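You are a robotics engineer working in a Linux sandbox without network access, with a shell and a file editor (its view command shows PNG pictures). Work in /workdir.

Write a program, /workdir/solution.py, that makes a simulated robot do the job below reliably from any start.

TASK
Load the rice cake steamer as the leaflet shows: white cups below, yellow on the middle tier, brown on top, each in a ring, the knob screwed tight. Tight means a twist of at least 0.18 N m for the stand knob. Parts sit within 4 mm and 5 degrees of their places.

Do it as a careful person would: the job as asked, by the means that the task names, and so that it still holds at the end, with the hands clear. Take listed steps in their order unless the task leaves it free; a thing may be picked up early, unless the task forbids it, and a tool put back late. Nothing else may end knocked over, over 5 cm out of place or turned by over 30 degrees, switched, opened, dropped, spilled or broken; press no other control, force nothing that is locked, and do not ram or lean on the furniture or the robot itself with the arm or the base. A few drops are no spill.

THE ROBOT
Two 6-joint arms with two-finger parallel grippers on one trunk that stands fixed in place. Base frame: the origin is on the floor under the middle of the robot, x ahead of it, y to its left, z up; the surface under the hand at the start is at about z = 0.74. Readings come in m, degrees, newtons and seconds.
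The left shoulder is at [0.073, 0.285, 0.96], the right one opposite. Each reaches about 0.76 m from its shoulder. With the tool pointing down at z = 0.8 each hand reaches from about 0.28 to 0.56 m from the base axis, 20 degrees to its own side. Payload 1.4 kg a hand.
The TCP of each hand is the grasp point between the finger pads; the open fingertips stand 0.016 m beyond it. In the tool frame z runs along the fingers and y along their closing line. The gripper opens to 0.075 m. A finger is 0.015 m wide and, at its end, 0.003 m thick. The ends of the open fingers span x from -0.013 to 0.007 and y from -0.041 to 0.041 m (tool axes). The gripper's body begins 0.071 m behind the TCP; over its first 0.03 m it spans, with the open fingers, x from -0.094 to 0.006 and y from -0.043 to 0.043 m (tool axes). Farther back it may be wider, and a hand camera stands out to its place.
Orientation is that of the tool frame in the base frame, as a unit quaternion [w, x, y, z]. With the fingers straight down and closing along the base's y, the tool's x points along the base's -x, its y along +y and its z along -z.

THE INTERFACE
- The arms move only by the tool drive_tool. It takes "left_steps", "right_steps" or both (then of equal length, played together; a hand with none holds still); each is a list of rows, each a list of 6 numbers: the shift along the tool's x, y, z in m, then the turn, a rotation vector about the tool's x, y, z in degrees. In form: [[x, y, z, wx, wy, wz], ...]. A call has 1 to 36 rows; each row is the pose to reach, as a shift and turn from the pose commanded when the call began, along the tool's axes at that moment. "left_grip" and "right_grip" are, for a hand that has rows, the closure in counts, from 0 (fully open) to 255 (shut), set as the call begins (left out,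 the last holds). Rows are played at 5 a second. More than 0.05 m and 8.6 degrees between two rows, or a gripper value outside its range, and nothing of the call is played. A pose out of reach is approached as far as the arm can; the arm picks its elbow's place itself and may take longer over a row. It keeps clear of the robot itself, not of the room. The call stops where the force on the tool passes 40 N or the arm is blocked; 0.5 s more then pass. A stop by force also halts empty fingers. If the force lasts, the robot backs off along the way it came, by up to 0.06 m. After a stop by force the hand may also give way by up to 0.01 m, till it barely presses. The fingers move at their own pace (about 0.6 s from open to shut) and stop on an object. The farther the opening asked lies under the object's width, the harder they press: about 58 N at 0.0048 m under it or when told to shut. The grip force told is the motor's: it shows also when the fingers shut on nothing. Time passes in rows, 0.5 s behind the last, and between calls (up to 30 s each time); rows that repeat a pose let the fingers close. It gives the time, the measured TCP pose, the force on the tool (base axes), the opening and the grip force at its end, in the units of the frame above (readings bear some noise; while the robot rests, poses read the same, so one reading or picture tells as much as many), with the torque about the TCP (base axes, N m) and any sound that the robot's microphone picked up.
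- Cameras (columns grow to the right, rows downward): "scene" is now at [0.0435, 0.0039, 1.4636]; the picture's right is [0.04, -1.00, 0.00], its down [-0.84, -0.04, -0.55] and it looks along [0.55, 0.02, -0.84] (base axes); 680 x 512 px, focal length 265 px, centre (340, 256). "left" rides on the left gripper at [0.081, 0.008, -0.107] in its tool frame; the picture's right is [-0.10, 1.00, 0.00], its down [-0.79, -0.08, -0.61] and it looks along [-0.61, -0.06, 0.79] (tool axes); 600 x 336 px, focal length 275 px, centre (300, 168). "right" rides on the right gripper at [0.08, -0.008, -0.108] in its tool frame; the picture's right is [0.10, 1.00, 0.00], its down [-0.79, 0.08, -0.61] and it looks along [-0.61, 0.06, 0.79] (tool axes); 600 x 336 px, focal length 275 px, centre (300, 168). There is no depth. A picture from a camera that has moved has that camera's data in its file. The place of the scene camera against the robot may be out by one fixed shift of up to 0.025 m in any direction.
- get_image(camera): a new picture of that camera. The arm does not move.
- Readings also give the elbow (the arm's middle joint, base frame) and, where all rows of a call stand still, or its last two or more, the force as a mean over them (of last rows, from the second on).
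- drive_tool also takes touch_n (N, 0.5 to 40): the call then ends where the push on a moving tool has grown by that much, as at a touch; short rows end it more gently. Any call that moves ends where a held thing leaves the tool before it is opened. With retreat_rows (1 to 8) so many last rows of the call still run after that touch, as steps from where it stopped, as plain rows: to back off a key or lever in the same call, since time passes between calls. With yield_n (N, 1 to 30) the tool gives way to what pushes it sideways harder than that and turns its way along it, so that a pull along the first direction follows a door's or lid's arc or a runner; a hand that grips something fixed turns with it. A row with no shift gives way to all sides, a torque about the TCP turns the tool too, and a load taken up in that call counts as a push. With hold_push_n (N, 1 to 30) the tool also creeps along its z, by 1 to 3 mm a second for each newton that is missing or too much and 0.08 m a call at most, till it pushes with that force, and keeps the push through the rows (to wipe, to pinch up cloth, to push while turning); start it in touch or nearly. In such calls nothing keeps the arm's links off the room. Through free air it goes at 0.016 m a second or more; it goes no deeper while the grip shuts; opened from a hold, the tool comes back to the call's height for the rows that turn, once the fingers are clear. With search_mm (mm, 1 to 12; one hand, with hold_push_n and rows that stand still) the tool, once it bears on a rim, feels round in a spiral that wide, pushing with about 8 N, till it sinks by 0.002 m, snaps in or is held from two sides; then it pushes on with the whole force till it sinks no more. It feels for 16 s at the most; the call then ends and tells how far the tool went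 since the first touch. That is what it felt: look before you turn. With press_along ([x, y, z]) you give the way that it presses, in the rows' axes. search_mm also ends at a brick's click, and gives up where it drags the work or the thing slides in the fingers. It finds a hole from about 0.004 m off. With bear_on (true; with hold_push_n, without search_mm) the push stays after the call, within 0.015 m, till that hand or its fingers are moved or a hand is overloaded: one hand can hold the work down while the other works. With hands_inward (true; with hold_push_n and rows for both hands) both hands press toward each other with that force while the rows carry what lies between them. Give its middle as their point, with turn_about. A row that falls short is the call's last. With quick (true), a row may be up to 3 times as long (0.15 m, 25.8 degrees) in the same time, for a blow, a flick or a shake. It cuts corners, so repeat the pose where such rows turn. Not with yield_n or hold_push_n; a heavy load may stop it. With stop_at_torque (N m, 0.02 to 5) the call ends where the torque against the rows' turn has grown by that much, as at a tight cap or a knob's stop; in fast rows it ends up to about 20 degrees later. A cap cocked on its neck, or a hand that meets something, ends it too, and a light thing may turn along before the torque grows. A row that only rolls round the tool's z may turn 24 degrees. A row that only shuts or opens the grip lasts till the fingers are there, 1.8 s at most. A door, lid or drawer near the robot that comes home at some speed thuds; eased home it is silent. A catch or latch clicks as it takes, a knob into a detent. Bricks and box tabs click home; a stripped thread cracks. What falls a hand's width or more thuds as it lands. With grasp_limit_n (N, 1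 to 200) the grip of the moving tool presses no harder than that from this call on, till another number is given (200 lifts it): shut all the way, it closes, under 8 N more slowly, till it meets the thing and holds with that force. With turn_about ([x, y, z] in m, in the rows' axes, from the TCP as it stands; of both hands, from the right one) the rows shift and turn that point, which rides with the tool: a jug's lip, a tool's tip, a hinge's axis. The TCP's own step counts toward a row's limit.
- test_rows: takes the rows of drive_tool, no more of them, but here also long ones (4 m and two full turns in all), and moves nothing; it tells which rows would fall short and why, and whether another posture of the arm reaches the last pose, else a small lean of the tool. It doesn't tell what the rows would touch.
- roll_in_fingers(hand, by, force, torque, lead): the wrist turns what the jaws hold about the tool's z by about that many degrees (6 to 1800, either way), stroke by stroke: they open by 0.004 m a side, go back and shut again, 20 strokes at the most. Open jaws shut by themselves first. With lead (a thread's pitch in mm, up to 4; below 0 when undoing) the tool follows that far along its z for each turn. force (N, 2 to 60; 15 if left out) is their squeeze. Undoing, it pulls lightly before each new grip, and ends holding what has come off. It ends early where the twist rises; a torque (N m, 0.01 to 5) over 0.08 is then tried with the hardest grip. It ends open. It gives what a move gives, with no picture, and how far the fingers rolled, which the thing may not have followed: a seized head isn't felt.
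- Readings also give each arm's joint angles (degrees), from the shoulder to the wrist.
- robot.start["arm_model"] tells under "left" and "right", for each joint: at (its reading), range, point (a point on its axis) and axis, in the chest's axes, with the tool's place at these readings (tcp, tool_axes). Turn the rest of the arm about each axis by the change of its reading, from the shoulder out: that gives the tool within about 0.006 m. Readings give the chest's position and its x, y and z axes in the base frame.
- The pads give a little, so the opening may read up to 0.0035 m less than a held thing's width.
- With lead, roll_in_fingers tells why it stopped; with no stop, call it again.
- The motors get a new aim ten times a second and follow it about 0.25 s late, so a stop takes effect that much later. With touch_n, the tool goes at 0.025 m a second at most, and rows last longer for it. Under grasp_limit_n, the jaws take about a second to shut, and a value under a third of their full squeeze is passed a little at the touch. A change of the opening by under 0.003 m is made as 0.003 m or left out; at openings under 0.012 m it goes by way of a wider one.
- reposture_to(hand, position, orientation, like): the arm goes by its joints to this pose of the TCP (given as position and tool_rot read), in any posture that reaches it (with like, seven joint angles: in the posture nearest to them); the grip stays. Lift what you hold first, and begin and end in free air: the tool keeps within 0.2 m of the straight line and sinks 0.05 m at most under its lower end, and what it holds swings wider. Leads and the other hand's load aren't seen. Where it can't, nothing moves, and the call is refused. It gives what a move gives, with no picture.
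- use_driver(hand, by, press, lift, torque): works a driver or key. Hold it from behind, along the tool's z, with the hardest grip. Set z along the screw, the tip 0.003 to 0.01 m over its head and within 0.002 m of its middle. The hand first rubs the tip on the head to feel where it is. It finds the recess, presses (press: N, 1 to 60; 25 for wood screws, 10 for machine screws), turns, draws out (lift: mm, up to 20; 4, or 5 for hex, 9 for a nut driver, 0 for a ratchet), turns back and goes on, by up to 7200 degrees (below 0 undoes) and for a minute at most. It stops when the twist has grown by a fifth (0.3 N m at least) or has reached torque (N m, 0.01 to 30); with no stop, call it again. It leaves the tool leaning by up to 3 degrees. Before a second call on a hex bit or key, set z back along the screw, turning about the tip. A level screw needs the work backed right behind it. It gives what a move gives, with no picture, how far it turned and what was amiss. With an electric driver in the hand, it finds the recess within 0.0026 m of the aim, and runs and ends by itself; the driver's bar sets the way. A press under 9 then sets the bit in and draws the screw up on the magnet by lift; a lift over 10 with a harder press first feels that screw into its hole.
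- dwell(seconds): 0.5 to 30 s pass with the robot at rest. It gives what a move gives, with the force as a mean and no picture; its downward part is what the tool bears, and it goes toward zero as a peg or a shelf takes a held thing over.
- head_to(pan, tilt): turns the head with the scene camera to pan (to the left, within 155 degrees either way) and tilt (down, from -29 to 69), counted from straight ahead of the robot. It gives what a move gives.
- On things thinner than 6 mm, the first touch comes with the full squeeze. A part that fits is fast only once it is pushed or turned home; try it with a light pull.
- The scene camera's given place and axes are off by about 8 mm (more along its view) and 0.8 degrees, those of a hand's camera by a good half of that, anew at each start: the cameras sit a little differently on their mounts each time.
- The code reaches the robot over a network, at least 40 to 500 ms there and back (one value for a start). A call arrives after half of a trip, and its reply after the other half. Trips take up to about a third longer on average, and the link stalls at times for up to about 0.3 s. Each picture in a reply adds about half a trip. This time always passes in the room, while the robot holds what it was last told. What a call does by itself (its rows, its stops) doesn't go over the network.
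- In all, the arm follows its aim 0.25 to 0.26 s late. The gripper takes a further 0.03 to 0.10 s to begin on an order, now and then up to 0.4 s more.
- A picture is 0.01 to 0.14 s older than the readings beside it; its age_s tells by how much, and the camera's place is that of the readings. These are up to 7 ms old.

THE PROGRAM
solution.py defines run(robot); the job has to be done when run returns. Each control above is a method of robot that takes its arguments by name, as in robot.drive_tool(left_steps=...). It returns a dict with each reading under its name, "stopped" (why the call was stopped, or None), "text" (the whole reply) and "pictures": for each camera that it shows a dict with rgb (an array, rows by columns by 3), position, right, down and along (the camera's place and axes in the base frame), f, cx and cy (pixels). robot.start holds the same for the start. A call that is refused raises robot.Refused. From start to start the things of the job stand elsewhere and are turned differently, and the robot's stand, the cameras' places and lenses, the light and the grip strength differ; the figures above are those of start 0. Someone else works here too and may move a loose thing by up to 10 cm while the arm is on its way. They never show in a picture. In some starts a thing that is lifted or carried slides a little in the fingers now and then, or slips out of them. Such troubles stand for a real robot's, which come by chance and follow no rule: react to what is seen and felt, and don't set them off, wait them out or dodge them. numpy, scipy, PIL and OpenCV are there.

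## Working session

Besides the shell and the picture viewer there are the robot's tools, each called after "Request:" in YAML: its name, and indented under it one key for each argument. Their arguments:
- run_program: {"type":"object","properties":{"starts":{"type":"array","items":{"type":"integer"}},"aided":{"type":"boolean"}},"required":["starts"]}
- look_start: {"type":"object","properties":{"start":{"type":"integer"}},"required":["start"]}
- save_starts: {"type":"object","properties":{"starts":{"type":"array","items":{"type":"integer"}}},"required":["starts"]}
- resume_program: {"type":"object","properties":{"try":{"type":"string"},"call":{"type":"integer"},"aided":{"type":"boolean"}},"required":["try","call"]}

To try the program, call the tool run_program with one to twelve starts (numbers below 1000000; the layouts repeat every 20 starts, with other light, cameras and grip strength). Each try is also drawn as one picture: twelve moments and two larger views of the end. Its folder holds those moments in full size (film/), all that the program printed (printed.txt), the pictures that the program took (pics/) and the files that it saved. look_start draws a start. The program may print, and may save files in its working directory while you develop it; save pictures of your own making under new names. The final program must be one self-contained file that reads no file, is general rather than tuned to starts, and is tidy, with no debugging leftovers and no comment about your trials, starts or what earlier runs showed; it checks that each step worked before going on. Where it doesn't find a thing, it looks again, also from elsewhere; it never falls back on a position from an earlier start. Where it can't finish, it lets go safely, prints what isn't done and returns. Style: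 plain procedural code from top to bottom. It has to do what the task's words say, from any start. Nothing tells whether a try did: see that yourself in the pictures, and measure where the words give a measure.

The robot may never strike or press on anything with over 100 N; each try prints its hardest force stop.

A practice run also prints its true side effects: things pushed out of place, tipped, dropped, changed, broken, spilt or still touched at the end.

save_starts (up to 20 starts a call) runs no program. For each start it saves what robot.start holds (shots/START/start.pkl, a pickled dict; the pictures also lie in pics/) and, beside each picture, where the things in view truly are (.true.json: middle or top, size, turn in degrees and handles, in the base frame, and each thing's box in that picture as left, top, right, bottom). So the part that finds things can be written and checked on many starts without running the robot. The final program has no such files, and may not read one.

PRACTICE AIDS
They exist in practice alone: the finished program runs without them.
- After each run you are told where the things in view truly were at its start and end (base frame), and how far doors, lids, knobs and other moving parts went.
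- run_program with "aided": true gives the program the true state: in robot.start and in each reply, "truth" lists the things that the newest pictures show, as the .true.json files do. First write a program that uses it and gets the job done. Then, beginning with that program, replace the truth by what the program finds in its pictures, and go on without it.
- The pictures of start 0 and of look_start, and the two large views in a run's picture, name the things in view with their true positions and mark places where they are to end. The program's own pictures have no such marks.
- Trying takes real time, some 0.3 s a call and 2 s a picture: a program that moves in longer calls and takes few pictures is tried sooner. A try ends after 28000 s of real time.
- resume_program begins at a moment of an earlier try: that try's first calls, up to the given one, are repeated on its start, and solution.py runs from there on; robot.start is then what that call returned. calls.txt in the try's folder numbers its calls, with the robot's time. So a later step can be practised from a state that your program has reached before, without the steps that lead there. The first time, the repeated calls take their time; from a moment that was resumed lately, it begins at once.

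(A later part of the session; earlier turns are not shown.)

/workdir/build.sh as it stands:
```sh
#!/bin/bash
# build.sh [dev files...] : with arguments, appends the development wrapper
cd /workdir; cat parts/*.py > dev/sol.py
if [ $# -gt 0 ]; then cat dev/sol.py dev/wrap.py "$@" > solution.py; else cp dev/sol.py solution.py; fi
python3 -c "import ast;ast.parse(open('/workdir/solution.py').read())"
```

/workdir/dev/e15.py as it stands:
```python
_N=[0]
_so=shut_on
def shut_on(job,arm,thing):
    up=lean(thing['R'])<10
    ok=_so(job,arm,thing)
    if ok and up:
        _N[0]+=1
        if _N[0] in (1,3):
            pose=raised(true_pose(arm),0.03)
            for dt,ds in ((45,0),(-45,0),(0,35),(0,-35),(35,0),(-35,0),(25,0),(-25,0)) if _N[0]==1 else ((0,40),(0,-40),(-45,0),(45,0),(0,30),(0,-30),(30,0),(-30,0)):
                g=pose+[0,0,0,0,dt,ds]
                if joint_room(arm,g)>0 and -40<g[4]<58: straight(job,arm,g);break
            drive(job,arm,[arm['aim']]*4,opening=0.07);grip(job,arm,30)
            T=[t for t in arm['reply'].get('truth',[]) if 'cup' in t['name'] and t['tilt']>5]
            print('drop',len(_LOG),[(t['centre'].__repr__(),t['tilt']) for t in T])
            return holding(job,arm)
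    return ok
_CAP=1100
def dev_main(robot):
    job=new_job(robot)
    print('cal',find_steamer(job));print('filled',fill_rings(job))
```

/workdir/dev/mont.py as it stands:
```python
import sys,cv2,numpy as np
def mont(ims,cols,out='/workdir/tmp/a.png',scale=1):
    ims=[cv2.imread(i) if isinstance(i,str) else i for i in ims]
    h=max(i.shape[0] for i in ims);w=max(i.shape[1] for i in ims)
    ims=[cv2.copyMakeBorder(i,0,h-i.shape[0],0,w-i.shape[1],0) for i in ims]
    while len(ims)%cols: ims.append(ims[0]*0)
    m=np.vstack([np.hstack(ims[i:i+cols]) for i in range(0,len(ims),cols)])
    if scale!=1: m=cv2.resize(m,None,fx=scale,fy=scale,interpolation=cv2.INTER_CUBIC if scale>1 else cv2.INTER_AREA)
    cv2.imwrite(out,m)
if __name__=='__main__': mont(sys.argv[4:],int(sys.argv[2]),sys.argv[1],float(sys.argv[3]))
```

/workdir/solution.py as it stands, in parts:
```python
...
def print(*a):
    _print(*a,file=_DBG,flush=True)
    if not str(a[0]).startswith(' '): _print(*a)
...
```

```bash
cd /workdir; cat parts/75_tiers.py parts/80_knob.py parts/90_run.py; cat dev/wrap.py dev/cap.py
```

```text
# ---------------------------------------------------------------- the tiers

def post_tip(job):
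    return np.r_[job["top"]["p"][:2], POST_TOP]


def askew(job, R):
    """By how much a tier's rings are turned against those of the top plate."""
    return wrap(bearing((job["top"]["R"].T @ R)[:, 0]), 90)


def plan_tier(job):
    """(arm, tier, angles to take it, angles to leave it), with its rings over those below where that can be done."""
    seat, options = job["top"]["p"] + UP * (TIER_PITCH + GRIP_HEIGHTS["tier"]), []
    for arm in job["arms"].values():
        leaves, leave_marks = grip_table(job, arm, seat, 0.04, lift=POST_TOP + 0.058 - seat[2])
        for tier in loose(job, "tier"):
            takes, take_marks = grip_table(job, arm, grip_place(tier), OPENINGS["tier"], tier)
            turned = wrap(askew(job, tier["R"]) + leaves[0, None, :, 3] - takes[0, :, None, 3], 90)
            marks = np.minimum(take_marks[:, :, None], leave_marks[:, None, :]) * np.where(abs(turned) <= 3.75, 1, 0.2)
            tilt, first, last = np.unravel_index(marks.argmax(), marks.shape)
            options.append((marks.max(), (arm, tier, takes[tilt, first, 3:], leaves[tilt, last, 3:])))
    mark, plan = max(options, key=lambda option: option[0], default=(0, None))
    return plan if mark > 0 else None


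def feel_for_post(job, arm, angles, depth):
    """Lower the held tier or knob onto the post's tip, place after place, till the tip is in its bore."""
    kind, tip = arm["held"]["kind"], post_tip(job)
    if not travel(job, arm, raised(pose_at(tip, angles, foot_of(arm)), 0.022)):
        return False
    for offset in PROBES @ turn(2, angles[0]).T:
        view = look(job, arm)
        if not holding(job, arm) or not see_held(arm, view):
            return False
        if kind == "tier":
            angles = angles - [np.clip(askew(job, axes_of(np.r_[tip, angles]) @ arm["held"]["R"]), -6, 6), 0, 0]
        elif not see_top(job, view) or flat_distance(post_tip(job), tip) > 0.01:
            return False
        foot, tip = foot_of(arm), post_tip(job)
        pose = upright_pose(job, arm, foot, tip + offset, angles, 0.04)
        if lean(axes_of(pose) @ arm["held"]["R"]) > 5:
            return False
        straight(job, arm, swung_up(arm, pose, 0.009), stride=0.006)
        if trim(job, arm, foot, tip + offset, 0.0008, True):
            sink(job, arm, foot, tip[2] - depth)
            if holding(job, arm) and see_held(arm, look(job, arm)):
                p, R = held_place(arm)
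                if p[2] - HEIGHTS[kind] < tip[2] - 0.6 * depth and lean(R) < 6:
                    return True
        straight(job, arm, raised(pose, 0.018))
    return False


def put_on_post(job, arm, angles, depth):
    """Bring the held tier or knob onto the post, looking for the stand again where that fails."""
    relative = angles[0] - bearing(job["top"]["p"] - SHOULDER[arm["hand"]])
    for _ in range(2):
        if feel_for_post(job, arm, angles, depth):
            return True
        if not holding(job, arm) or not find_stand(job, arm) or not holding(job, arm):
            break
        angles = np.r_[bearing(job["top"]["p"] - SHOULDER[arm["hand"]]) + relative, angles[1:]]
    put_aside(job, arm)
    return False


def slide_down(job, arm):
    """Lower the held tier along the post till it rests on the sleeve below, let it go and look at it."""
    seat, foot = job["top"]["p"] + UP * SLEEVE_H, foot_of(arm)
    angles = upright_pose(job, arm, foot, seat, true_pose(arm)[3:], 0.04)[3:]
    for z in np.linspace(POST_TOP - 0.01, seat[2], 4)[1:]:
        straight(job, arm, pose_at(np.r_[seat[:2], z], angles, foot), stride=0.006)
    sink(job, arm, foot, seat[2] - 0.002)
    yaw = bearing(held_place(arm)[1][:, 0])
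    let_go(job, arm, OPENINGS["tier"])
    job.update(top={"p": job["top"]["p"] + UP * TIER_PITCH, "R": turn(2, yaw)}, level=job["level"] + 1, filled=[])
    rise(job, arm)
    return see_top(job, look(job, arm)) or find_stand(job, arm)


def add_tier(job):
    """Put a tier on the post, over the cups that are there."""
    for _ in range(8):
        if job["stale"]:
            survey(job)
        plan = plan_tier(job)
        if plan is None:
            job["stale"] = True
            continue
        arm, tier, first, last = plan
        if take(job, arm, tier, first) and put_on_post(job, arm, last, 0.009):
            return slide_down(job, arm)
    return False


# ---------------------------------------------------------------- the knob

def knob_grip(job, turned):
    """Where the knob is gripped on the post after it has been turned by some angle."""
    foot = max(POST_TOP - KNOB_LEAD_IN - THREAD_PITCH * turned / 360, job["top"]["p"][2] + SLEEVE_H)
    return standing_grip("knob", np.r_[job["top"]["p"][:2], foot])


def plan_stroke(job, arm):
    """The hand's angles at the start and at the end of the best clockwise stroke, or None."""
    poses, marks = grip_table(job, arm, knob_grip(job, 0), OPENINGS["knob"], lift=0.008)
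    strokes = []
    for row, fit in zip(poses, (marks > 0.4) & (abs(HEADINGS) <= 70)):
        labels, count = ndimage.label(fit)
        strokes += [row[labels == label][[-1, 0], 3:] for label in range(1, count + 1)]
    strokes = [(first, last) for first, last in strokes if first[0] - last[0] > 40]
    return max(strokes, key=lambda stroke: stroke[0][0] - stroke[1][0] - abs(stroke[0][1] - 12), default=None)


def swing(job, arm, point, angles, step=7.0, **options):
    """Turn the hand about its grip point, which is to stay at a given point, to these angles."""
    start = true_pose(arm)[3:]
    end = np.r_[start[0] + wrap(angles[0] - start[0]), angles[1:]]
    path = pose_at(point, eased(start, end, int(np.linalg.norm(end - start) / step + 2.5)))
    return follow(job, arm, joints_for(arm, path), **options)


def press(job, arm, force):
    """Change smoothly to pressing the held knob down with this force."""
    before, arm["held"]["press"] = arm["aim"], force
    drive(job, arm, list(np.linspace(before, slack(arm), 5)) + [slack(arm)])


def tighten(job, arm, first, last):
    """Bear down on the knob so that the stand cannot spin, and turn it in small steps. Gives the twist reached."""
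    press(job, arm, TWIST_PRESS)
    p, R = true_place(arm)
    point, twists = np.r_[job["top"]["p"][:2], (p + R @ GRIP_POINT)[2]], [0, 0]
    for heading in np.arange(first[0] - 4, max(last[0], first[0] - 42), -3.0):
        swing(job, arm, point, np.r_[heading, first[1:]])
        twists.append(arm["reply"][arm["hand"] + "_torque"][2])
        if min(twists[-2:]) > TWIST_AIM:
            break
    press(job, arm, 0)
    return np.median(twists[-3:])


def screw_down(job, arm):
    """Turn the knob on the post, stroke by stroke, till it is tight. Gives the twist reached."""
    stroke, turned, twists, snug = plan_stroke(job, arm), 0.0, [0.0, 0.0], False
    for _ in range(0 if stroke is None else 130):
        let_go(job, arm, OPENINGS["knob"])
        if not arm["aim_known"]:
            reset_aim(job, arm)
        point = knob_grip(job, turned)
        swing(job, arm, point, stroke[0])
        drive(job, arm, [slack(arm)])
        grip(job, arm, 200)
        if abs(arm["opening"] - WIDTHS["knob"]) > 0.004:
            break
        hold(arm, {"kind": "knob", "p": point - UP * GRIP_HEIGHTS["knob"], "R": np.eye(3), "press": 4})
        if snug:
            twists.append(tighten(job, arm, *stroke))
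            snug = twists[-1] > TWIST_ENOUGH / 2
        else:
            nearly_home = point[2] < knob_grip(job, np.inf)[2] + 0.001
            snug = not swing(job, arm, point, stroke[1], 6.0, stop_at_torque=0.15 if nearly_home else 0.3)
        turned += wrap(stroke[0][0] - true_pose(arm)[3])
        if twists[-1] > TWIST_AIM or min(twists[-2:]) > TWIST_ENOUGH or turned > 3600:
            break
    let_go(job, arm, OPENINGS["knob"])
    if stroke is not None:
        swing(job, arm, knob_grip(job, turned), (stroke[0] + stroke[1]) / 2)
    job["clutter"] = [(*job["top"]["p"][:2], KNOB_R, knob_grip(job, turned)[2] - GRIP_HEIGHTS["knob"])]
    rise(job, arm)
    return twists[-1]


def knob_is_home(job):
    """Whether a close picture shows the knob upright and down on the top sleeve."""
    for heading in (0, 50, -50, 25, -25):
        view = look_at(job, job["top"]["p"] + UP * 0.02, 0.21, heading, 10)
        if view is not None and not see_top(job, view):
            find_stand(job, nearer_arms(job, job["top"]["p"])[0])
        elif view is not None:
            top = job["top"]["p"] + UP * (SLEEVE_H + KNOB_H)
            knob = fit_outline(view, "knob", top + UP * 0.002, np.eye(3), [0.001, 0.001, 0.004], 3)
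            if knob["mark"] > FAIR and np.linalg.norm(knob["p"] - top) < 0.004:
                return True
    return False


def fit_knob(job):
    """Put the knob on the post and screw it tight."""
    for _ in range(5):
        fetched = fetch(job, "knob", None, lambda job: {"post": post_tip(job)})
        if fetched is None:
            return False
        arm, _, angles = fetched
        if put_on_post(job, arm, angles, 0.007):
            return screw_down(job, arm) > TWIST_ENOUGH and knob_is_home(job)
    return False


# ---------------------------------------------------------------- the job

def new_job(robot):
    return {"robot": robot, "arms": {hand: new_arm(robot.start, hand) for hand in HANDS}, "head_error": np.zeros(6),
            "top": {"p": np.array([2.0, 0.0, MAT_Z]), "R": np.eye(3)}, "level": 0, "filled": [], "things": [],
            "stale": True, "surveys": 0, "failures": [], "clutter": [(0.4, 0.0, 1.0, 0.93)], "back": np.full(len(GRID_Y), 0.6),
            "front": (1, 0.2), "wall": -0.62, "doubt": 0.035}


def find_steamer(job):
    """Find the stand and the tiers, with the head turned another way at each attempt."""
    for pan, tilt in ((15, 58), (8, 55), (22, 60), (15, 52)):
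        take_readings(job, job["robot"].head_to(pan=pan, tilt=tilt))
        if calibrate(job):
            return True
    return False


def run(robot):
    job = new_job(robot)
    steps = [("finding the stand and the tiers", find_steamer), ("the white cups", fill_rings),
             ("the middle tier", add_tier), ("the yellow cups", fill_rings),
             ("the top tier", add_tier), ("the brown cups", fill_rings), ("the knob", fit_knob)]
    try:
        while steps and steps[0][1](job):
            steps.pop(0)
    except robot.Refused as refusal:
        print("The robot refused a move:", refusal)
    for arm in job["arms"].values():
        put_aside(job, arm)
        park(job, arm)
    print("Not done: " + ", ".join(name for name, _ in steps) if steps else "The steamer is loaded and its knob is tight.")

# ======================= development wrapper =======================
import pickle as _pk, time as _tm, types as _ty, traceback as _tb
_LOG=[]
_print=print
_DBG=open('debug.txt','w')
def print(*a):
    _print(*a,file=_DBG,flush=True)
    if not str(a[0]).startswith(' '): _print(*a)
_main=run
def _spy(name,show):
    f=globals()[name]
    def g(*a,**k):
        t=_tm.process_time();r=f(*a,**k);s=show(a,k,r)
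        if s is not None: print('  [%d] %s %s (%.1fs)'%(len(_LOG),name,s,_tm.process_time()-t))
        return r
    globals()[name]=g
def _state(job):
    d={k:v for k,v in job.items() if k not in('robot','mat')}
    d['arms']={h:{k:v for k,v in a.items() if k!='reply'} for h,a in job['arms'].items()}
    return _pk.dumps(d)
_JOB=[]
_nj=new_job
def new_job(robot):
    _JOB.append(_nj(robot));return _JOB[-1]
def _proxy(robot):
    P=_ty.SimpleNamespace(start=robot.start,Refused=robot.Refused)
    def mk(n):
        def f(**k):
            r=getattr(robot,n)(**k)
            _LOG.append((n,k,r,_state(_JOB[-1]) if _JOB and n=='get_image' else None))
            if n!='get_image':
                x=[l for l in r['text'].split('\n') if not l.startswith(('left_','right_','time_s','chest','head pan')) and 'joints allow' not in l]
                if x or r['stopped']: print('  [%d] %s'%(len(_LOG),n),r['stopped'],x)
            return r
        return f
    for n in ('drive_tool','get_image','reposture_to','head_to','dwell','test_rows','roll_in_fingers'): setattr(P,n,mk(n))
    return P
np.set_printoptions(precision=4,suppress=True,linewidth=170)
def run(robot):
    try: (globals().get('dev_main') or _main)(_proxy(robot))
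    except Exception: print(_tb.format_exc()[-900:])
    finally: _pk.dump(dict(start=robot.start,log=_LOG,end=_state(_JOB[-1]) if _JOB else None,mat=_JOB[-1].get('mat') if _JOB else None),open('log.pkl','wb'))
def _save(job,name='state.pkl'):
    d={k:v for k,v in job.items() if k!='robot'}
    d['arms']={h:dict(a,reply={k:v for k,v in a['reply'].items() if k!='pictures'}) for h,a in job['arms'].items()}
    _pk.dump(d,open('state_%d.pkl'%len(_LOG),'wb'));print('saved at call',len(_LOG))
def _restore(robot,path):
    job=_pk.load(open(path,'rb'));job['robot']=robot;_JOB.append(job);return job
_CAP=3200
_tr0=take_readings
def take_readings(job,reply):
    _tr0(job,reply)
    if reply['time_s']>_CAP: raise SystemError('time cap')
def _stepsave(name):
    f=globals()[name]
    def g(job):
        print(' STEP %s t=%.0f call %d'%(name,job['arms']['left']['reply']['time_s'],len(_LOG)))
        _pk.dump({**{k:v for k,v in job.items() if k!='robot'},'arms':{h:dict(a,reply={k:v for k,v in a['reply'].items() if k!='pictures'}) for h,a in job['arms'].items()}},open('state_%d.pkl'%len(_LOG),'wb'))
        return f(job)
    globals()[name]=g
for _n in ('fill_rings','add_tier','fit_knob'): _stepsave(_n)
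```

```bash
cd /workdir; cat dev/spy1.py dev/spy2.py; cat dev/tr.py; ./build.sh dev/spy1.py dev/spy2.py dev/cap.py dev/e15.py && python3 -c "
import importlib.util,os
os.chdir('/tmp')
s=importlib.util.spec_from_file_location('s','/workdir/solution.py');m=importlib.util.module_from_spec(s);s.loader.exec_module(m);print('ok')"
```

```text
_spy('adjust',lambda a,k,r:'n=%d max=%.1f med=%.1f'%(len(r),r.max(),np.median(r)))
_spy('travel',lambda a,k,r:None if r else 'FAILED %s'%a[2])
def _mm(x): return (np.asarray(x)*1000).round(1)
_spy('survey',lambda a,k,r:'%s n=%d missing %s'%(r,len(a[0]['things']),missing(a[0])))
_spy('plan_move',lambda a,k,r:'%s'%(r and '%s %s %s take %s leave %s ring %s'%(r[0]['hand'],r[1].get('colour') or 'knob',r[1]['p'].round(3),r[2][:2].round(),r[3][:2].round(),r[4])))
_spy('plan_tier',lambda a,k,r:'%s'%(r and '%s %s take %s leave %s'%(r[0]['hand'],r[1]['p'].round(3),r[2][:2].round(),r[3][:2].round())))
for _n in ('plan_stroke','tighten','screw_down','knob_is_home','find_stand','feel_for_post','slide_down','fill_rings','calibrate'): _spy(_n,lambda a,k,r:'%s'%(r,))
def _wrapn(name,before,show):
    f=globals()[name]
    def g(*a,**k):
        b=before(*a,**k);r=f(*a,**k);s=show(b,a,r)
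        if s is not None: print('  [%d] %s %s'%(len(_LOG),name,s))
        return r
    globals()[name]=g
_wrapn('trim',lambda job,arm,p,t,tol,s=False:(len(_LOG),landing(arm,p,arm['q'],t[2] if s else None)-t,point_slopes(arm,p,arm['q'])[0][2]-t[2]),
       lambda b,a,r:'%s n=%d from %s z %.1f to %s'%(r,len(_LOG)-b[0],_mm(b[1][:2]),1000*b[2],_mm(landing(a[1],a[2],a[1]['q'],a[3][2] if len(a)>5 else None)-a[3])[:2]))
_wrapn('sink',lambda job,arm,p,z,*a:(len(_LOG),landing(arm,p,arm['q'],z)),lambda b,a,r:'n=%d off %s'%(len(_LOG)-b[0],_mm(r-b[1])))
_wrapn('see_top',lambda job,*a:dict(job['top']),lambda b,a,r:'%s %s %.1f'%(r,_mm(a[0]['top']['p']-b['p']),bearing((b['R'].T@a[0]['top']['R'])[:,0])))
_FIT=[]
_spy('fit_outline',lambda a,k,r:_FIT.append(r))
_spy('find_plate',lambda a,k,r:_FIT.append(dict(r,mark=r['holes']) if r else dict(p=a[1],R=np.eye(3),mark=0)))
_wrapn('see_again',lambda v,t,*s,**k:t['p'].copy(),lambda b,a,r:'%s %s %.2f %s lean %.1f'%('held' if len(a)>3 else '',r,_FIT[-1]['mark'],_mm(_FIT[-1]['p']-b),lean(_FIT[-1]['R'])))
_spy('straight',lambda a,k,r:None if r and np.linalg.norm(true_pose(a[1])[:3]-a[2][:3])<0.006 else '%s off %s room %.1f'%(r,_mm(true_pose(a[1])[:3]-a[2][:3]),joint_room(a[1],true_pose(a[1]))))
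_spy('check_ring',lambda a,k,r:'%s %.2f %s lean %.1f'%(r,_FIT[-1]['mark'],_mm(_FIT[-1]['p']-ring_place(a[0],a[2])-UP*CUP_H),lean(_FIT[-1]['R'])))
for _n in ('take','put_in_ring'): _spy(_n,lambda a,k,r:None if r else 'FAILED')
_spy('notice',lambda a,k,r:'fresh %s missing %s'%([(t.get('colour'),t['p'].round(3)[:2]) for t in a[0]['things'][-1:]],missing(a[0])) if r else None)
_spy('find_fallen',lambda a,k,r:r and '%.2f %s dir %.0f lean %.0f'%(r['mark'],middle_of(r).round(3),bearing(r['R'][:,2]),lean(r['R'])))
_spy('crosswise_grip',lambda a,k,r:'%s -> %s %.3f'%(a[1]['hand'],r[0].round(),r[1]))
_spy('righting_grip',lambda a,k,r:'%s %s lean %.0f -> %s %.2f'%(a[1]['hand'],a[2]['p'].round(3),lean(a[2]['R']),r[0].round(),r[1]))
best_hand.__defaults__=(righting_grip,)
_wrapn('set_down',lambda job,arm,spot,ang:lean(axes_of(np.r_[0,0,0,ang])@arm['held']['R']),lambda b,a,r:'%s %s lean %.0f'%(a[2].round(3),a[3].round(),b))
# tr.py run from to : per call, what moved
from u2 import *
L=load(sys.argv[1]);last={}
for i,(n,k,r,st) in enumerate(L['log']):
    T={(t['name'],tuple(t['centre']),t.get('tilt',0)) for t in r.get('truth',[])}
    new=[t for t in T if t not in last and not any(t[0]==u[0] and np.linalg.norm(np.subtract(t[1],u[1]))<0.0018 and abs(t[2]-u[2])<2 for u in last)]
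    last=dict.fromkeys([u for u in last if not any(u[0]==t[0] and np.linalg.norm(np.subtract(t[1],u[1]))<0.02 for t in new)]+new)
    if int(sys.argv[2])<=i+1<=int(sys.argv[3]) and n!='dwell' and (new or len(sys.argv)>4):
        h='left' if 'left_steps' in k or k.get('hand')=='left' else 'right'
        print(i+1,n[:5],h[0],len(k.get(h+'_steps',[])),r.get('time_s'),r.get(h+'_position'),r.get(h+'_opening'),r.get(h+'_finger_force'),[(t[0].replace(' batter cup',''),t[1],t[2]) for t in new],[l for l in r['text'].split('\n') if 'heard' in l or 'stopped' in l][:1])
ok
```

Request:
run_program:
  starts: [22,44,47,49,51,33]
  aided: true

```text
start 22: the program ran to its end; ended at 535 s after 269 calls; force stops 0; side effects: none; picture: runs/039_start22/film.png
truly, at the start (base frame, m): steamer stand middle [0.365, 0.053, 0.829], turned -90.0 degrees; white batter cup middle [0.232, -0.249, 0.764], turned -62.0 degrees; white batter cup middle [0.224, 0.08, 0.764], turned -98.0 degrees; white batter cup middle [0.44, -0.172, 0.764], turned 90.0 degrees; white batter cup middle [0.446, -0.275, 0.764], turned -169.0 degrees; steamer tier middle [0.42, 0.253, 0.771], turned -70.0 degrees; yellow batter cup middle [0.472, -0.363, 0.764], turned -91.0 degrees; yellow batter cup middle [0.345, -0.332, 0.764], turned 90.0 degrees; yellow batter cup middle [0.344, -0.404, 0.754], turned 22.0 degrees; yellow batter cup middle [0.348, -0.228, 0.764], turned 132.0 degrees; steamer tier middle [0.27, 0.388, 0.771], turned -50.0 degrees; brown batter cup middle [0.213, -0.367, 0.764], turned -13.0 degrees; brown batter cup middle [0.316, -0.118, 0.764], turned 178.0 degrees; brown batter cup middle [0.47, -0.093, 0.764], turned 175.0 degrees; brown batter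 cup middle [0.21, -0.167, 0.764], turned -144.0 degrees; stand knob middle [0.236, 0.182, 0.762], turned -102.0 degrees
truly, at the end (base frame, m): steamer stand middle [0.365, 0.053, 0.829], turned -90.0 degrees; white batter cup middle [0.401, 0.09, 0.785], turned 55.0 degrees; white batter cup middle [0.327, 0.017, 0.785], turned -151.0 degrees; white batter cup middle [0.401, 0.016, 0.785], turned 61.0 degrees; white batter cup middle [0.327, 0.089, 0.785], turned -80.0 degrees; steamer tier middle [0.42, 0.253, 0.771], turned -70.0 degrees; yellow batter cup middle [0.472, -0.363, 0.764], turned -91.0 degrees; yellow batter cup middle [0.345, -0.332, 0.764], turned 90.0 degrees; yellow batter cup middle [0.344, -0.404, 0.754], turned 22.0 degrees; yellow batter cup middle [0.348, -0.228, 0.764], turned 132.0 degrees; steamer tier middle [0.27, 0.388, 0.771], turned -50.0 degrees; brown batter cup middle [0.213, -0.367, 0.764], turned -13.0 degrees; brown batter cup middle [0.316, -0.118, 0.764], turned 178.0 degrees; brown batter cup middle [0.45, -0.265, 0.764], turned 174.0 degrees; brown batter cup middle [0.21, -0.167, 0.764], turned -144.0 degrees; stand knob middle [0.236, 0.182, 0.762], turned -102.0 degrees
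cal True
drop 57 []
drop 95 [('[0.459, -0.138, 0.771]', 79)]
filled True

start 44: the program ran to its end; ended at 348 s after 173 calls; force stops 0; side effects: none; picture: runs/039_start44/film.png
truly, at the start (base frame, m): steamer stand middle [0.369, 0.057, 0.829], turned -89.0 degrees; white batter cup middle [0.254, -0.238, 0.764], turned -167.0 degrees; white batter cup middle [0.216, -0.126, 0.764], turned -122.0 degrees; white batter cup middle [0.447, -0.167, 0.764], turned 91.0 degrees; white batter cup middle [0.479, -0.252, 0.764], turned 161.0 degrees; steamer tier middle [0.421, 0.257, 0.771], turned -69.0 degrees; yellow batter cup middle [0.493, -0.331, 0.764], turned 165.0 degrees; yellow batter cup middle [0.355, -0.329, 0.764], turned 91.0 degrees; yellow batter cup middle [0.352, -0.169, 0.764], turned 91.0 degrees; yellow batter cup middle [0.353, -0.249, 0.764], turned 91.0 degrees; steamer tier middle [0.269, 0.39, 0.771], turned -49.0 degrees; brown batter cup middle [0.202, -0.358, 0.764], turned -75.0 degrees; brown batter cup middle [0.214, -0.015, 0.764], turned -129.0 degrees; brown batter cup middle [0.486, -0.079, 0.764], turned -134.0 degrees; brown batter cup middle [0.366, -0.416, 0.754], turned 44.0 degrees; stand knob middle [0.277, 0.172, 0.762], turned 102.0 degrees
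truly, at the end (base frame, m): steamer stand middle [0.369, 0.057, 0.829], turned -89.0 degrees; white batter cup middle [0.407, 0.019, 0.785], turned 127.0 degrees; white batter cup middle [0.332, 0.02, 0.785], turned 135.0 degrees; white batter cup middle [0.332, 0.091, 0.785], turned 172.0 degrees; white batter cup middle [0.405, 0.094, 0.785], turned -134.0 degrees; steamer tier middle [0.421, 0.257, 0.771], turned -69.0 degrees; yellow batter cup middle [0.493, -0.331, 0.764], turned 165.0 degrees; yellow batter cup middle [0.355, -0.329, 0.764], turned 91.0 degrees; yellow batter cup middle [0.352, -0.169, 0.764], turned 91.0 degrees; yellow batter cup middle [0.353, -0.249, 0.764], turned 91.0 degrees; steamer tier middle [0.269, 0.39, 0.771], turned -49.0 degrees; brown batter cup middle [0.202, -0.358, 0.764], turned -75.0 degrees; brown batter cup middle [0.214, -0.015, 0.764], turned -129.0 degrees; brown batter cup middle [0.486, -0.079, 0.764], turned -134.0 degrees; brown batter cup middle [0.366, -0.416, 0.754], turned 44.0 degrees; stand knob middle [0.277, 0.172, 0.762], turned 102.0 degrees
cal True
drop 55 []
drop 92 []
filled True

start 47: the program ran to its end; ended at 511 s after 261 calls; force stops 0; side effects: none; picture: runs/039_start47/film.png
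truly, at the start (base frame, m): steamer stand middle [0.418, 0.158, 0.829], turned -90.0 degrees; white batter cup middle [0.302, -0.147, 0.764], turned 90.0 degrees; white batter cup middle [0.256, 0.081, 0.764], turned -1.0 degrees; white batter cup middle [0.492, -0.068, 0.764], turned 90.0 degrees; white batter cup middle [0.492, -0.148, 0.764], turned 90.0 degrees; steamer tier middle [0.474, 0.357, 0.771], turned -70.0 degrees; yellow batter cup middle [0.474, -0.236, 0.764], turned -161.0 degrees; yellow batter cup middle [0.397, -0.227, 0.764], turned 90.0 degrees; yellow batter cup middle [0.397, -0.067, 0.764], turned 90.0 degrees; yellow batter cup middle [0.397, -0.147, 0.764], turned 90.0 degrees; steamer tier middle [0.324, 0.493, 0.771], turned -50.0 degrees; brown batter cup middle [0.276, -0.219, 0.764], turned -139.0 degrees; brown batter cup middle [0.255, 0.162, 0.764], turned 141.0 degrees; brown batter cup middle [0.492, 0.012, 0.764], turned 90.0 degrees; brown batter cup middle [0.283, -0.075, 0.764], turned -5.0 degrees; stand knob middle [0.256, 0.332, 0.762], turned -179.0 degrees
truly, at the end (base frame, m): steamer stand middle [0.418, 0.158, 0.829], turned -90.0 degrees; white batter cup middle [0.379, 0.121, 0.785], turned -55.0 degrees; white batter cup middle [0.38, 0.195, 0.785], turned 137.0 degrees; white batter cup middle [0.454, 0.196, 0.785], turned 144.0 degrees; white batter cup middle [0.454, 0.122, 0.785], turned 90.0 degrees; steamer tier middle [0.474, 0.357, 0.771], turned -70.0 degrees; yellow batter cup middle [0.474, -0.236, 0.764], turned -161.0 degrees; yellow batter cup middle [0.397, -0.227, 0.764], turned 90.0 degrees; yellow batter cup middle [0.397, -0.067, 0.764], turned 90.0 degrees; yellow batter cup middle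 [0.397, -0.147, 0.764], turned 90.0 degrees; steamer tier middle [0.324, 0.493, 0.771], turned -50.0 degrees; brown batter cup middle [0.276, -0.219, 0.764], turned -139.0 degrees; brown batter cup middle [0.255, 0.162, 0.764], turned 141.0 degrees; brown batter cup middle [0.492, 0.012, 0.764], turned 90.0 degrees; brown batter cup middle [0.283, -0.075, 0.764], turned -5.0 degrees; stand knob middle [0.256, 0.332, 0.762], turned -179.0 degrees
cal True
drop 73 []
drop 120 []
filled True

start 49: the program ran to its end; ended at 415 s after 215 calls; force stops 0; side effects: none; picture: runs/039_start49/film.png
truly, at the start (base frame, m): steamer stand middle [0.365, 0.053, 0.829], turned -90.0 degrees; white batter cup middle [0.195, -0.241, 0.764], turned -41.0 degrees; white batter cup middle [0.266, -0.127, 0.764], turned 143.0 degrees; white batter cup middle [0.458, -0.175, 0.764], turned 128.0 degrees; white batter cup middle [0.44, -0.252, 0.764], turned 90.0 degrees; steamer tier middle [0.42, 0.253, 0.771], turned -70.0 degrees; yellow batter cup middle [0.418, -0.336, 0.764], turned 19.0 degrees; yellow batter cup middle [0.345, -0.332, 0.764], turned 90.0 degrees; yellow batter cup middle [0.345, -0.172, 0.764], turned 90.0 degrees; yellow batter cup middle [0.37, -0.263, 0.764], turned 17.0 degrees; steamer tier middle [0.27, 0.388, 0.771], turned -50.0 degrees; brown batter cup middle [0.272, -0.344, 0.764], turned -129.0 degrees; brown batter cup middle [0.376, -0.096, 0.764], turned 157.0 degrees; brown batter cup middle [0.471, -0.078, 0.764], turned 62.0 degrees; brown batter cup middle [0.369, -0.414, 0.754], turned -97.0 degrees; stand knob middle [0.222, 0.066, 0.762], turned 74.0 degrees
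truly, at the end (base frame, m): steamer stand middle [0.365, 0.053, 0.829], turned -90.0 degrees; white batter cup middle [0.401, 0.09, 0.785], turned -5.0 degrees; white batter cup middle [0.328, 0.017, 0.785], turned -146.0 degrees; white batter cup middle [0.328, 0.089, 0.785], turned -157.0 degrees; white batter cup middle [0.4, 0.016, 0.785], turned -10.0 degrees; steamer tier middle [0.42, 0.253, 0.771], turned -70.0 degrees; yellow batter cup middle [0.418, -0.336, 0.764], turned 19.0 degrees; yellow batter cup middle [0.345, -0.332, 0.764], turned 90.0 degrees; yellow batter cup middle [0.345, -0.172, 0.764], turned 90.0 degrees; yellow batter cup middle [0.37, -0.263, 0.764], turned 17.0 degrees; steamer tier middle [0.27, 0.388, 0.771], turned -50.0 degrees; brown batter cup middle [0.272, -0.344, 0.764], turned -129.0 degrees; brown batter cup middle [0.376, -0.096, 0.764], turned 157.0 degrees; brown batter cup middle [0.471, -0.078, 0.764], turned 62.0 degrees; brown batter cup middle [0.369, -0.414, 0.754], turned -97.0 degrees; stand knob middle [0.222, 0.066, 0.762], turned 74.0 degrees
cal True
drop 54 []
drop 95 [('[0.439, -0.226, 0.771]', 79)]
filled True

start 51: the program ran to its end; ended at 432 s after 217 calls; force stops 0; side effects: none; picture: runs/039_start51/film.png
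truly, at the start (base frame, m): steamer stand middle [0.378, 0.058, 0.829], turned 5.0 degrees; white batter cup middle [0.23, -0.235, 0.764], turned -84.0 degrees; white batter cup middle [0.253, -0.069, 0.764], turned 91.0 degrees; white batter cup middle [0.418, -0.169, 0.764], turned 167.0 degrees; white batter cup middle [0.485, -0.224, 0.764], turned -85.0 degrees; steamer tier middle [0.415, 0.28, 0.771], turned -69.0 degrees; yellow batter cup middle [0.472, -0.297, 0.764], turned 88.0 degrees; yellow batter cup middle [0.354, -0.306, 0.764], turned 91.0 degrees; yellow batter cup middle [0.35, -0.146, 0.764], turned 91.0 degrees; yellow batter cup middle [0.352, -0.226, 0.764], turned 91.0 degrees; steamer tier middle [0.262, 0.412, 0.771], turned -49.0 degrees; brown batter cup middle [0.259, -0.309, 0.764], turned 91.0 degrees; brown batter cup middle [0.216, 0.063, 0.764], turned -149.0 degrees; brown batter cup middle [0.443, -0.064, 0.764], turned 91.0 degrees; brown batter cup middle [0.201, -0.167, 0.764], turned 10.0 degrees; stand knob middle [0.258, 0.205, 0.762], turned -124.0 degrees
truly, at the end (base frame, m): steamer stand middle [0.378, 0.058, 0.829], turned 5.0 degrees; white batter cup middle [0.417, 0.024, 0.785], turned -159.0 degrees; white batter cup middle [0.344, 0.02, 0.785], turned 72.0 degrees; white batter cup middle [0.41, 0.098, 0.785], turned 163.0 degrees; white batter cup middle [0.337, 0.09, 0.785], turned -18.0 degrees; steamer tier middle [0.415, 0.28, 0.771], turned -69.0 degrees; yellow batter cup middle [0.472, -0.297, 0.764], turned 88.0 degrees; yellow batter cup middle [0.354, -0.306, 0.764], turned 91.0 degrees; yellow batter cup middle [0.35, -0.146, 0.764], turned 91.0 degrees; yellow batter cup middle [0.352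, -0.226, 0.764], turned 91.0 degrees; steamer tier middle [0.262, 0.412, 0.771], turned -49.0 degrees; brown batter cup middle [0.259, -0.309, 0.764], turned 91.0 degrees; brown batter cup middle [0.216, 0.063, 0.764], turned -149.0 degrees; brown batter cup middle [0.443, -0.064, 0.764], turned 91.0 degrees; brown batter cup middle [0.201, -0.167, 0.764], turned 10.0 degrees; stand knob middle [0.258, 0.205, 0.762], turned -124.0 degrees
cal True
drop 55 []
drop 98 [('[0.435, -0.132, 0.771]', 79)]
filled True

start 33: the program ran to its end; ended at 353 s after 185 calls; force stops 0; side effects: none; picture: runs/039_start33/film.png
truly, at the start (base frame, m): steamer stand middle [0.415, 0.103, 0.829], turned -90.0 degrees; white batter cup middle [0.325, -0.214, 0.764], turned -162.0 degrees; white batter cup middle [0.353, -0.039, 0.764], turned -111.0 degrees; white batter cup middle [0.5, -0.132, 0.764], turned 161.0 degrees; white batter cup middle [0.252, -0.2, 0.764], turned 163.0 degrees; steamer tier middle [0.47, 0.303, 0.771], turned -70.0 degrees; yellow batter cup middle [0.53, -0.271, 0.764], turned 12.0 degrees; yellow batter cup middle [0.436, -0.252, 0.764], turned -33.0 degrees; yellow batter cup middle [0.421, -0.349, 0.754], turned 73.0 degrees; yellow batter cup middle [0.395, -0.178, 0.764], turned -78.0 degrees; steamer tier middle [0.32, 0.438, 0.771], turned -50.0 degrees; brown batter cup middle [0.249, -0.294, 0.764], turned 107.0 degrees; brown batter cup middle [0.29, 0.188, 0.764], turned -104.0 degrees; brown batter cup middle [0.542, -0.049, 0.764], turned -37.0 degrees; brown batter cup middle [0.3, -0.122, 0.764], turned 90.0 degrees; stand knob middle [0.284, 0.262, 0.762], turned 138.0 degrees
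truly, at the end (base frame, m): steamer stand middle [0.415, 0.103, 0.829], turned -90.0 degrees; white batter cup middle [0.45, 0.066, 0.785], turned 109.0 degrees; white batter cup middle [0.377, 0.067, 0.785], turned -114.0 degrees; white batter cup middle [0.378, 0.139, 0.785], turned 21.0 degrees; white batter cup middle [0.45, 0.14, 0.785], turned -115.0 degrees; steamer tier middle [0.47, 0.303, 0.771], turned -70.0 degrees; yellow batter cup middle [0.53, -0.271, 0.764], turned 12.0 degrees; yellow batter cup middle [0.436, -0.252, 0.764], turned -32.0 degrees; yellow batter cup middle [0.421, -0.349, 0.754], turned 73.0 degrees; yellow batter cup middle [0.395, -0.178, 0.764], turned -78.0 degrees; steamer tier middle [0.32, 0.438, 0.771], turned -50.0 degrees; brown batter cup middle [0.249, -0.294, 0.764], turned 107.0 degrees; brown batter cup middle [0.29, 0.188, 0.764], turned -104.0 degrees; brown batter cup middle [0.542, -0.049, 0.764], turned -37.0 degrees; brown batter cup middle [0.3, -0.122, 0.764], turned 90.0 degrees; stand knob middle [0.284, 0.262, 0.762], turned 138.0 degrees
cal True
drop 54 []
drop 101 []
filled True
```

```bash
cd /workdir; for s in 22 47; do echo == $s; grep -v 'trim True\|sink\|see_top True\|check_ring True\|see_again  True\|stops so far' runs/039_start$s/debug.txt | cut -c1-170 | head -90; done
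```

```text
== 22
  [41] adjust n=15 max=2.3 med=0.9 (1.4s)
  [41] calibrate True (3.8s)
cal True
 STEP fill_rings t=79 call 41
  [42] notice fresh [(None, array([0.236, 0.181]))] missing [] (2.5s)
  [42] survey True n=15 missing [] (2.5s)
  [42] plan_move right white [ 0.446 -0.274  0.778] take [4. 5.] leave [93.  5.] ring 1 (0.5s)
drop 57 []
  [57] take FAILED (1.8s)
  [60] notice fresh [(None, array([0.236, 0.181]))] missing [] (2.6s)
  [60] survey True n=15 missing [] (2.6s)
  [60] plan_move right white [ 0.48  -0.271  0.777] take [4. 5.] leave [93.  5.] ring 1 (0.5s)
  [73] see_again held True 0.68 [-0.   0.8  0.3] lean 0.6
  [82] plan_move right white [ 0.441 -0.173  0.778] take [18.  5.] leave [-2.  5.] ring 3 (0.4s)
drop 95 [('[0.459, -0.138, 0.771]', 79)]
  [95] take FAILED (1.3s)
  [98] notice fresh [(None, array([0.236, 0.181]))] missing ['white'] (2.5s)
  [101] find_fallen 0.54 [ 0.459 -0.138  0.769] dir 100 lean 78 (0.7s)
  [101] survey True n=14 missing [] (4.7s)
  [101] righting_grip left [ 0.456 -0.124  0.772] lean 78 -> [-86.  22.  11.] 0.01 (0.0s)
  [101] righting_grip right [ 0.456 -0.124  0.772] lean 78 -> [-85.  17.  10.] 0.03 (0.0s)
  [101] righting_grip left [ 0.456 -0.124  0.772] lean 78 -> [-78.  33.  -2.] 0.38 (0.0s)
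  [101] righting_grip right [ 0.456 -0.124  0.772] lean 78 -> [101. -23.   2.] 0.49 (0.0s)
  [101] righting_grip left [ 0.469 -0.093  0.778] lean 0 -> [-90.  30.   0.] 0.68 (0.0s)
  [101] righting_grip right [ 0.469 -0.093  0.778] lean 0 -> [66.  5. -0.] 0.95 (0.0s)
  [101] crosswise_grip left -> [-93.  35.   0.] 0.034 (0.0s)
  [101] crosswise_grip right -> [-83.   5.   0.] 0.070 (0.0s)
  [115] see_again held True 0.63 [0.5 1.  0.1] lean 1.6
  [120] set_down [ 0.456 -0.264  0.75 ] [65.  5.  0.] lean 2
  [120] righting_grip left [ 0.456 -0.124  0.772] lean 78 -> [-78.  33.  -2.] 0.38 (0.0s)
  [120] righting_grip right [ 0.456 -0.124  0.772] lean 78 -> [101. -23.   2.] 0.49 (0.0s)
  [120] crosswise_grip left -> [-70.  30.   0.] 0.061 (0.0s)
  [120] crosswise_grip right -> [97.  5.  0.] 0.073 (0.0s)
  [133] see_again held True 0.57 [-0.7  0.5  3.3] lean 74.8
  [139] set_down [ 0.408 -0.144  0.75 ] [24. 40.  0.] lean 13
  [139] plan_move right white [ 0.403 -0.147  0.778] take [24.  5.] leave [-2.  5.] ring 3 (0.5s)
  [152] see_again held True 0.53 [ 1.  -0.4 -1.1] lean 2.5
  [163] check_ring False 0.55 [ 0.3 -0.6  0.2] lean 10.2 (0.1s)
  [163] plan_move right white [0.402 0.015 0.799] take [-2.  0.] leave [5. 0.] ring 3 (0.3s)
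  [176] see_again held True 0.52 [-0.2  0.2  0. ] lean 8.4
  [184] plan_move left white [0.224 0.079 0.778] take [-39.  -5.] leave [-92.  -5.] ring 2 (0.3s)
  [200] see_again held True 0.58 [-0.2  0.1  0.3] lean 0.3
  [207] check_ring None 0.58 [-0.8  1.  -2.1] lean 2.2 (0.1s)
  [211] plan_move right white [ 0.232 -0.249  0.778] take [24. -5.] leave [-13.  -5.] ring None (0.2s)
  [227] set_down [ 0.456 -0.048  0.75 ] [-13.  -5.  -0.] lean 1
  [227] plan_move left white [ 0.454 -0.05   0.778] take [-154.   -5.] leave [-1. -5.] ring 0 (0.1s)
  [246] see_again held True 0.63 [-0.8 -0.2  0.6] lean 0.6
  [257] check_ring None 0.65 [-1.3  0.3 -0.6] lean 1.2 (0.1s)
  [260] check_ring None 0.66 [-0.6  0.7 -2.9] lean 0.9 (0.1s)
  [266] check_ring None 0.51 [-0.8 -0.6 -0.1] lean 1.1 (0.1s)
  [269] fill_rings True (30.5s)
filled True
== 47
  [41] adjust n=19 max=2.9 med=0.7 (1.6s)
  [41] calibrate True (4.0s)
cal True
 STEP fill_rings t=77 call 41
  [42] notice fresh [(None, array([0.256, 0.332]))] missing [] (2.6s)
  [42] survey True n=15 missing [] (2.7s)
  [42] plan_move left white [ 0.302 -0.146  0.778] take [-129.    5.] leave [87.  5.] ring 1 (0.4s)
  [54] drive_tool stopped in row 6 (left hand): the held thing left the tool; the commanded pose is now the measured one ['stopped in row 6 (left hand): the held thing le
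  [54] straight False off [ 2.1 -2.1  2.1] room 8.6 (0.0s)
  [54] take FAILED (1.0s)
  [59] notice fresh [(None, array([0.256, 0.332]))] missing [] (2.6s)
  [59] survey True n=15 missing [] (2.8s)
  [59] plan_move left white [0.256 0.081 0.778] take [-56.   5.] leave [87.  5.] ring 1 (0.4s)
  [71] straight True off [-5.1  6.9 -4.4] room 8.1 (0.0s)
drop 73 []
  [73] take FAILED (1.0s)
  [77] notice fresh [(None, array([0.256, 0.332]))] missing [] (3.0s)
  [77] survey True n=15 missing [] (3.1s)
  [77] plan_move left white [0.272 0.058 0.778] take [-49.   5.] leave [87.  5.] ring 1 (0.5s)
  [93] see_again held True 0.49 [ 0.1  0.7 -0.1] lean 0.5
  [104] plan_move left white [ 0.298 -0.143  0.778] take [-62.  10.] leave [-104.   10.] ring 2 (0.3s)
drop 120 []
  [120] take FAILED (1.3s)
  [124] notice fresh [(None, array([0.256, 0.332]))] missing [] (2.6s)
  [124] survey True n=14 missing [] (2.9s)
  [124] plan_move left white [ 0.312 -0.167  0.778] take [51. -5.] leave [-89.  -5.] ring 2 (0.3s)
  [139] see_again held True 0.59 [ 0.  -1.5  0.6] lean 0.4
  [148] check_ring None 0.55 [-1.   0.7 -0.7] lean 2.2 (0.1s)
  [152] plan_move right white [ 0.492 -0.066  0.778] take [28.  5.] leave [43.  5.] ring None (0.3s)
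  [170] set_down [0.408 0.024 0.75 ] [43.  5.  0.] lean 1
  [170] plan_move left white [0.407 0.021 0.778] take [-39.   5.] leave [0. 5.] ring 0 (0.2s)
  [185] see_again held True 0.53 [ 0.7 -0.6 -1.1] lean 1.3
  [193] plan_move right white [ 0.492 -0.146  0.778] take [20.  5.] leave [43.  5.] ring None (0.2s)
  [209] set_down [0.408 0.024 0.75 ] [43.  5.  0.] lean 1
  [209] plan_move left white [0.405 0.019 0.778] take [-39.   5.] leave [-62.   5.] ring 3 (0.1s)
  [225] see_again held True 0.52 [-0.2  0.1  0.4] lean 1.0
  [236] check_ring False 0.48 [-0.4 -0.8 -2.6] lean 4.5 (0.0s)
  [236] plan_move left white [0.381 0.12  0.796] take [-89.   5.] leave [-89.   5.] ring 2 (0.1s)
  [249] see_again held True 0.54 [-0.1  0.3  2.1] lean 0.6
  [261] fill_rings True (32.0s)
filled True
```

```bash
cd /workdir/dev; cat t70.py; cat u2.py | head -40; ls ../runs | sed 's/_start.*//' | uniq -c | tail -15; du -sh ../runs; df -h /workdir | tail -1
```

```text
from u2 import *
import os
for d in sorted(glob.glob('/workdir/runs/038*')):
    if not os.path.exists(d+'/log.pkl'): continue
    txt=''.join(open(d+'/'+f).read() for f in ('debug.txt','printed.txt') if os.path.exists(d+'/'+f))
    if 'held thing left' not in txt: continue
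    L=load(os.path.basename(d));log=L['log']
    for i,(n,k,r,st) in enumerate(log):
        if r.get('stopped') and 'held thing left' in r['stopped']:
            h='left' if 'left_steps' in k else 'right'
            g=max(j for j in range(i) if 'grasp_limit_n' in log[j][1])
            p0,R0=read_place(log[i-1][2],h);p1,R1=read_place(r,h)
            def near(T,p): 
                T=[t for t in T if 'cup' in t['name'] or 'knob' in t['name'] or 'tier' in t['name']]
                return min(T,key=lambda t:np.linalg.norm(t['centre']-p))
            if 'truth' not in r: print(d,i,'no truth');continue
            b=near(log[i-1][2]['truth'],p0)
            old={tuple(t['centre']) for t in log[i-1][2]['truth']}
            aft=[[(t['centre'],t['tilt']) for t in log[j][2]['truth'] if t['name']==b['name'] and min(np.linalg.norm(np.subtract(t['centre'],o)) for o in old)>0.002] for j in (i,i+1)]
            print(os.path.basename(d),i+1,h,b['name'][:6],'F',log[g][1]['grasp_limit_n'],'grip call',g+1,'t since grip %.1f..%.1f'%(log[i-1][2].get('time_s',0)-log[g][2]['time_s'],r['time_s']-log[g][2]['time_s']),r['stopped'][11:17],'/',len(k[h+'_steps']),'\n    from',pose_of(p0,R0).round(3),'to',pose_of(p1,R1).round(3),'open',log[i-1][2].get(h+'_opening'),r[h+'_opening'],r[h+'_finger_force'],'\n    cup',b['centre'],b['tilt'],'->',aft,[l for l in r['text'].split('\n') if 'heard' in l])
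import sys,pickle,glob,json,cv2,numpy as np
sys.path.insert(0,'/workdir/dev')
from mont import mont
from sol import *
np.set_printoptions(precision=4,suppress=True,linewidth=170)
def load(run):
    f=sorted(glob.glob(f'/workdir/runs/{run}*/log.pkl'))[0]
    return pickle.load(open(f,'rb'))
def entry_view(L,i):
    """calibrated view and job state of log entry i (0-based)"""
    n,k,r,st=L['log'][i];job=pickle.loads(st);job.setdefault("front",(1,GRID_X[(L["mat"]>0).any(1).argmax()]));job.setdefault("failures",[]);job['mat']=L['mat'];cam=k['camera']
    v=make_view(r['pictures'][cam])
    if cam=='scene':
        return dict(v,p=v['p']+job['head_error'][:3],R=from_rotvec(job['head_error'][3:])@v['R']),job
    arm=job['arms'][cam];arm['errors']=np.r_[arm['errors'],np.zeros(13)][:13];v['q']=arm['q'];p,R=true_place(arm)
    return dict(v,p=p+R@arm['mount'][0],R=R@arm['mount'][1]),job
def bgr(v): return np.clip(v['rgb'],0,255).astype(np.uint8)[...,::-1].copy()
def images(L,cam=None): return [i for i,e in enumerate(L['log']) if e[0]=='get_image' and (cam is None or e[1]['camera']==cam or (cam=='hand' and e[1]['camera']!='scene'))]
      1 025
      1 026
      1 027
     12 028
      4 029
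      1 030
      1 031
      1 032
      8 033
     12 034
     12 035
     12 036
      1 037
     12 038
      6 039
8.8G	../runs
/dev/vda        252G   11G   71G  14% /
```

```bash
cd /workdir; grep -l "held thing left" runs/03*/debug.txt | wc -l; grep -c "held thing left" runs/03[0-8]*/debug.txt | grep -v ':0' | tr '\n' ' '
```

```text
21
runs/033_start60/debug.txt:1 runs/034_start70/debug.txt:1 runs/034_start74/debug.txt:1 runs/034_start78/debug.txt:1 runs/035_start81/debug.txt:1 runs/035_start82/debug.txt:1 runs/035_start83/debug.txt:1 runs/035_start87/debug.txt:1 runs/035_start90/debug.txt:1 runs/036_start117/debug.txt:1 runs/036_start60/debug.txt:1 runs/036_start78/debug.txt:2 runs/036_start81/debug.txt:3 runs/036_start82/debug.txt:1 runs/036_start83/debug.txt:2 runs/038_start117/debug.txt:2 runs/038_start60/debug.txt:1 runs/038_start78/debug.txt:1 runs/038_start82/debug.txt:3 runs/038_start83/debug.txt:4 
```

```bash
cd /workdir/dev; sed -i "s#runs/038\*#runs/'+sys.argv[1]+'*#" t70.py; python3 t70.py '03[3-8]' | grep -v '^   ' | cut -c1-110
```

```text
033_start60 244 left white  F 30 grip call 242 t since grip 2.2..11.3 row 15 / 21 
034_start70 492 right brown  F 30 grip call 491 t since grip 0.0..3.2 row 8  / 8 
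034_start74 338 left steame F 200 grip call 336 t since grip 2.2..3.9 row 4  / 17 
034_start78 427 right brown  F 30 grip call 425 t since grip 2.2..5.8 row 12 / 27 
035_start81 51 left white  F 30 grip call 50 t since grip 0.0..3.5 row 8  / 8 
035_start82 236 right yellow F 30 grip call 234 t since grip 2.6..6.0 row 6  / 24 
035_start83 308 left yellow F 30 grip call 307 t since grip 0.0..2.3 row 7  / 8 
035_start87 207 left yellow F 30 grip call 206 t since grip 0.0..2.1 row 8  / 8 
035_start90 404 right brown  F 30 grip call 402 t since grip 2.3..4.9 row 7  / 31 
036_start117 277 left yellow F 8 grip call 275 t since grip 2.4..4.9 row 6  / 24 
036_start60 109 right white  F 8 grip call 107 t since grip 2.2..4.9 row 7  / 17 
036_start78 290 left yellow F 8 grip call 289 t since grip 0.0..2.5 row 8  / 8 
036_start78 356 left steame F 200 grip call 354 t since grip 2.2..4.6 row 8  / 21 
036_start81 174 left white  F 8 grip call 172 t since grip 2.2..5.5 row 13 / 13 
036_start81 290 left yellow F 8 grip call 289 t since grip 0.0..2.7 row 8  / 8 
036_start81 372 left yellow F 8 grip call 371 t since grip 0.0..2.1 row 8  / 8 
036_start82 122 right white  F 8 grip call 121 t since grip 0.0..2.7 row 8  / 8 
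036_start83 243 right yellow F 8 grip call 242 t since grip 0.0..2.7 row 8  / 8 
036_start83 521 left brown  F 8 grip call 520 t since grip 0.0..2.7 row 8  / 8 
038_start117 349 left steame F 200 grip call 347 t since grip 1.2..3.1 row 5  / 8 
038_start117 478 left brown  F 20 grip call 475 t since grip 3.7..6.0 row 5  / 23 
038_start60 212 left steame F 200 grip call 210 t since grip 1.0..2.8 row 6  / 8 
038_start78 121 left white  F 20 grip call 119 t since grip 1.0..2.9 row 8  / 8 
038_start82 276 right yellow F 20 grip call 274 t since grip 1.5..3.8 row 6  / 8 
038_start82 400 right brown  F 20 grip call 398 t since grip 1.4..3.5 row 7  / 8 
038_start82 413 right brown  F 20 grip call 411 t since grip 1.4..3.5 row 7  / 8 
038_start83 404 left brown  F 20 grip call 401 t since grip 4.2..6.3 row 6  / 16 
038_start83 434 right brown  F 20 grip call 424 t since grip 16.3..18.1 row 7  / 7 
038_start83 492 left brown  F 20 grip call 490 t since grip 1.2..3.3 row 7  / 8 
038_start83 577 right brown  F 20 grip call 575 t since grip 1.2..3.1 row 6  / 8 
```

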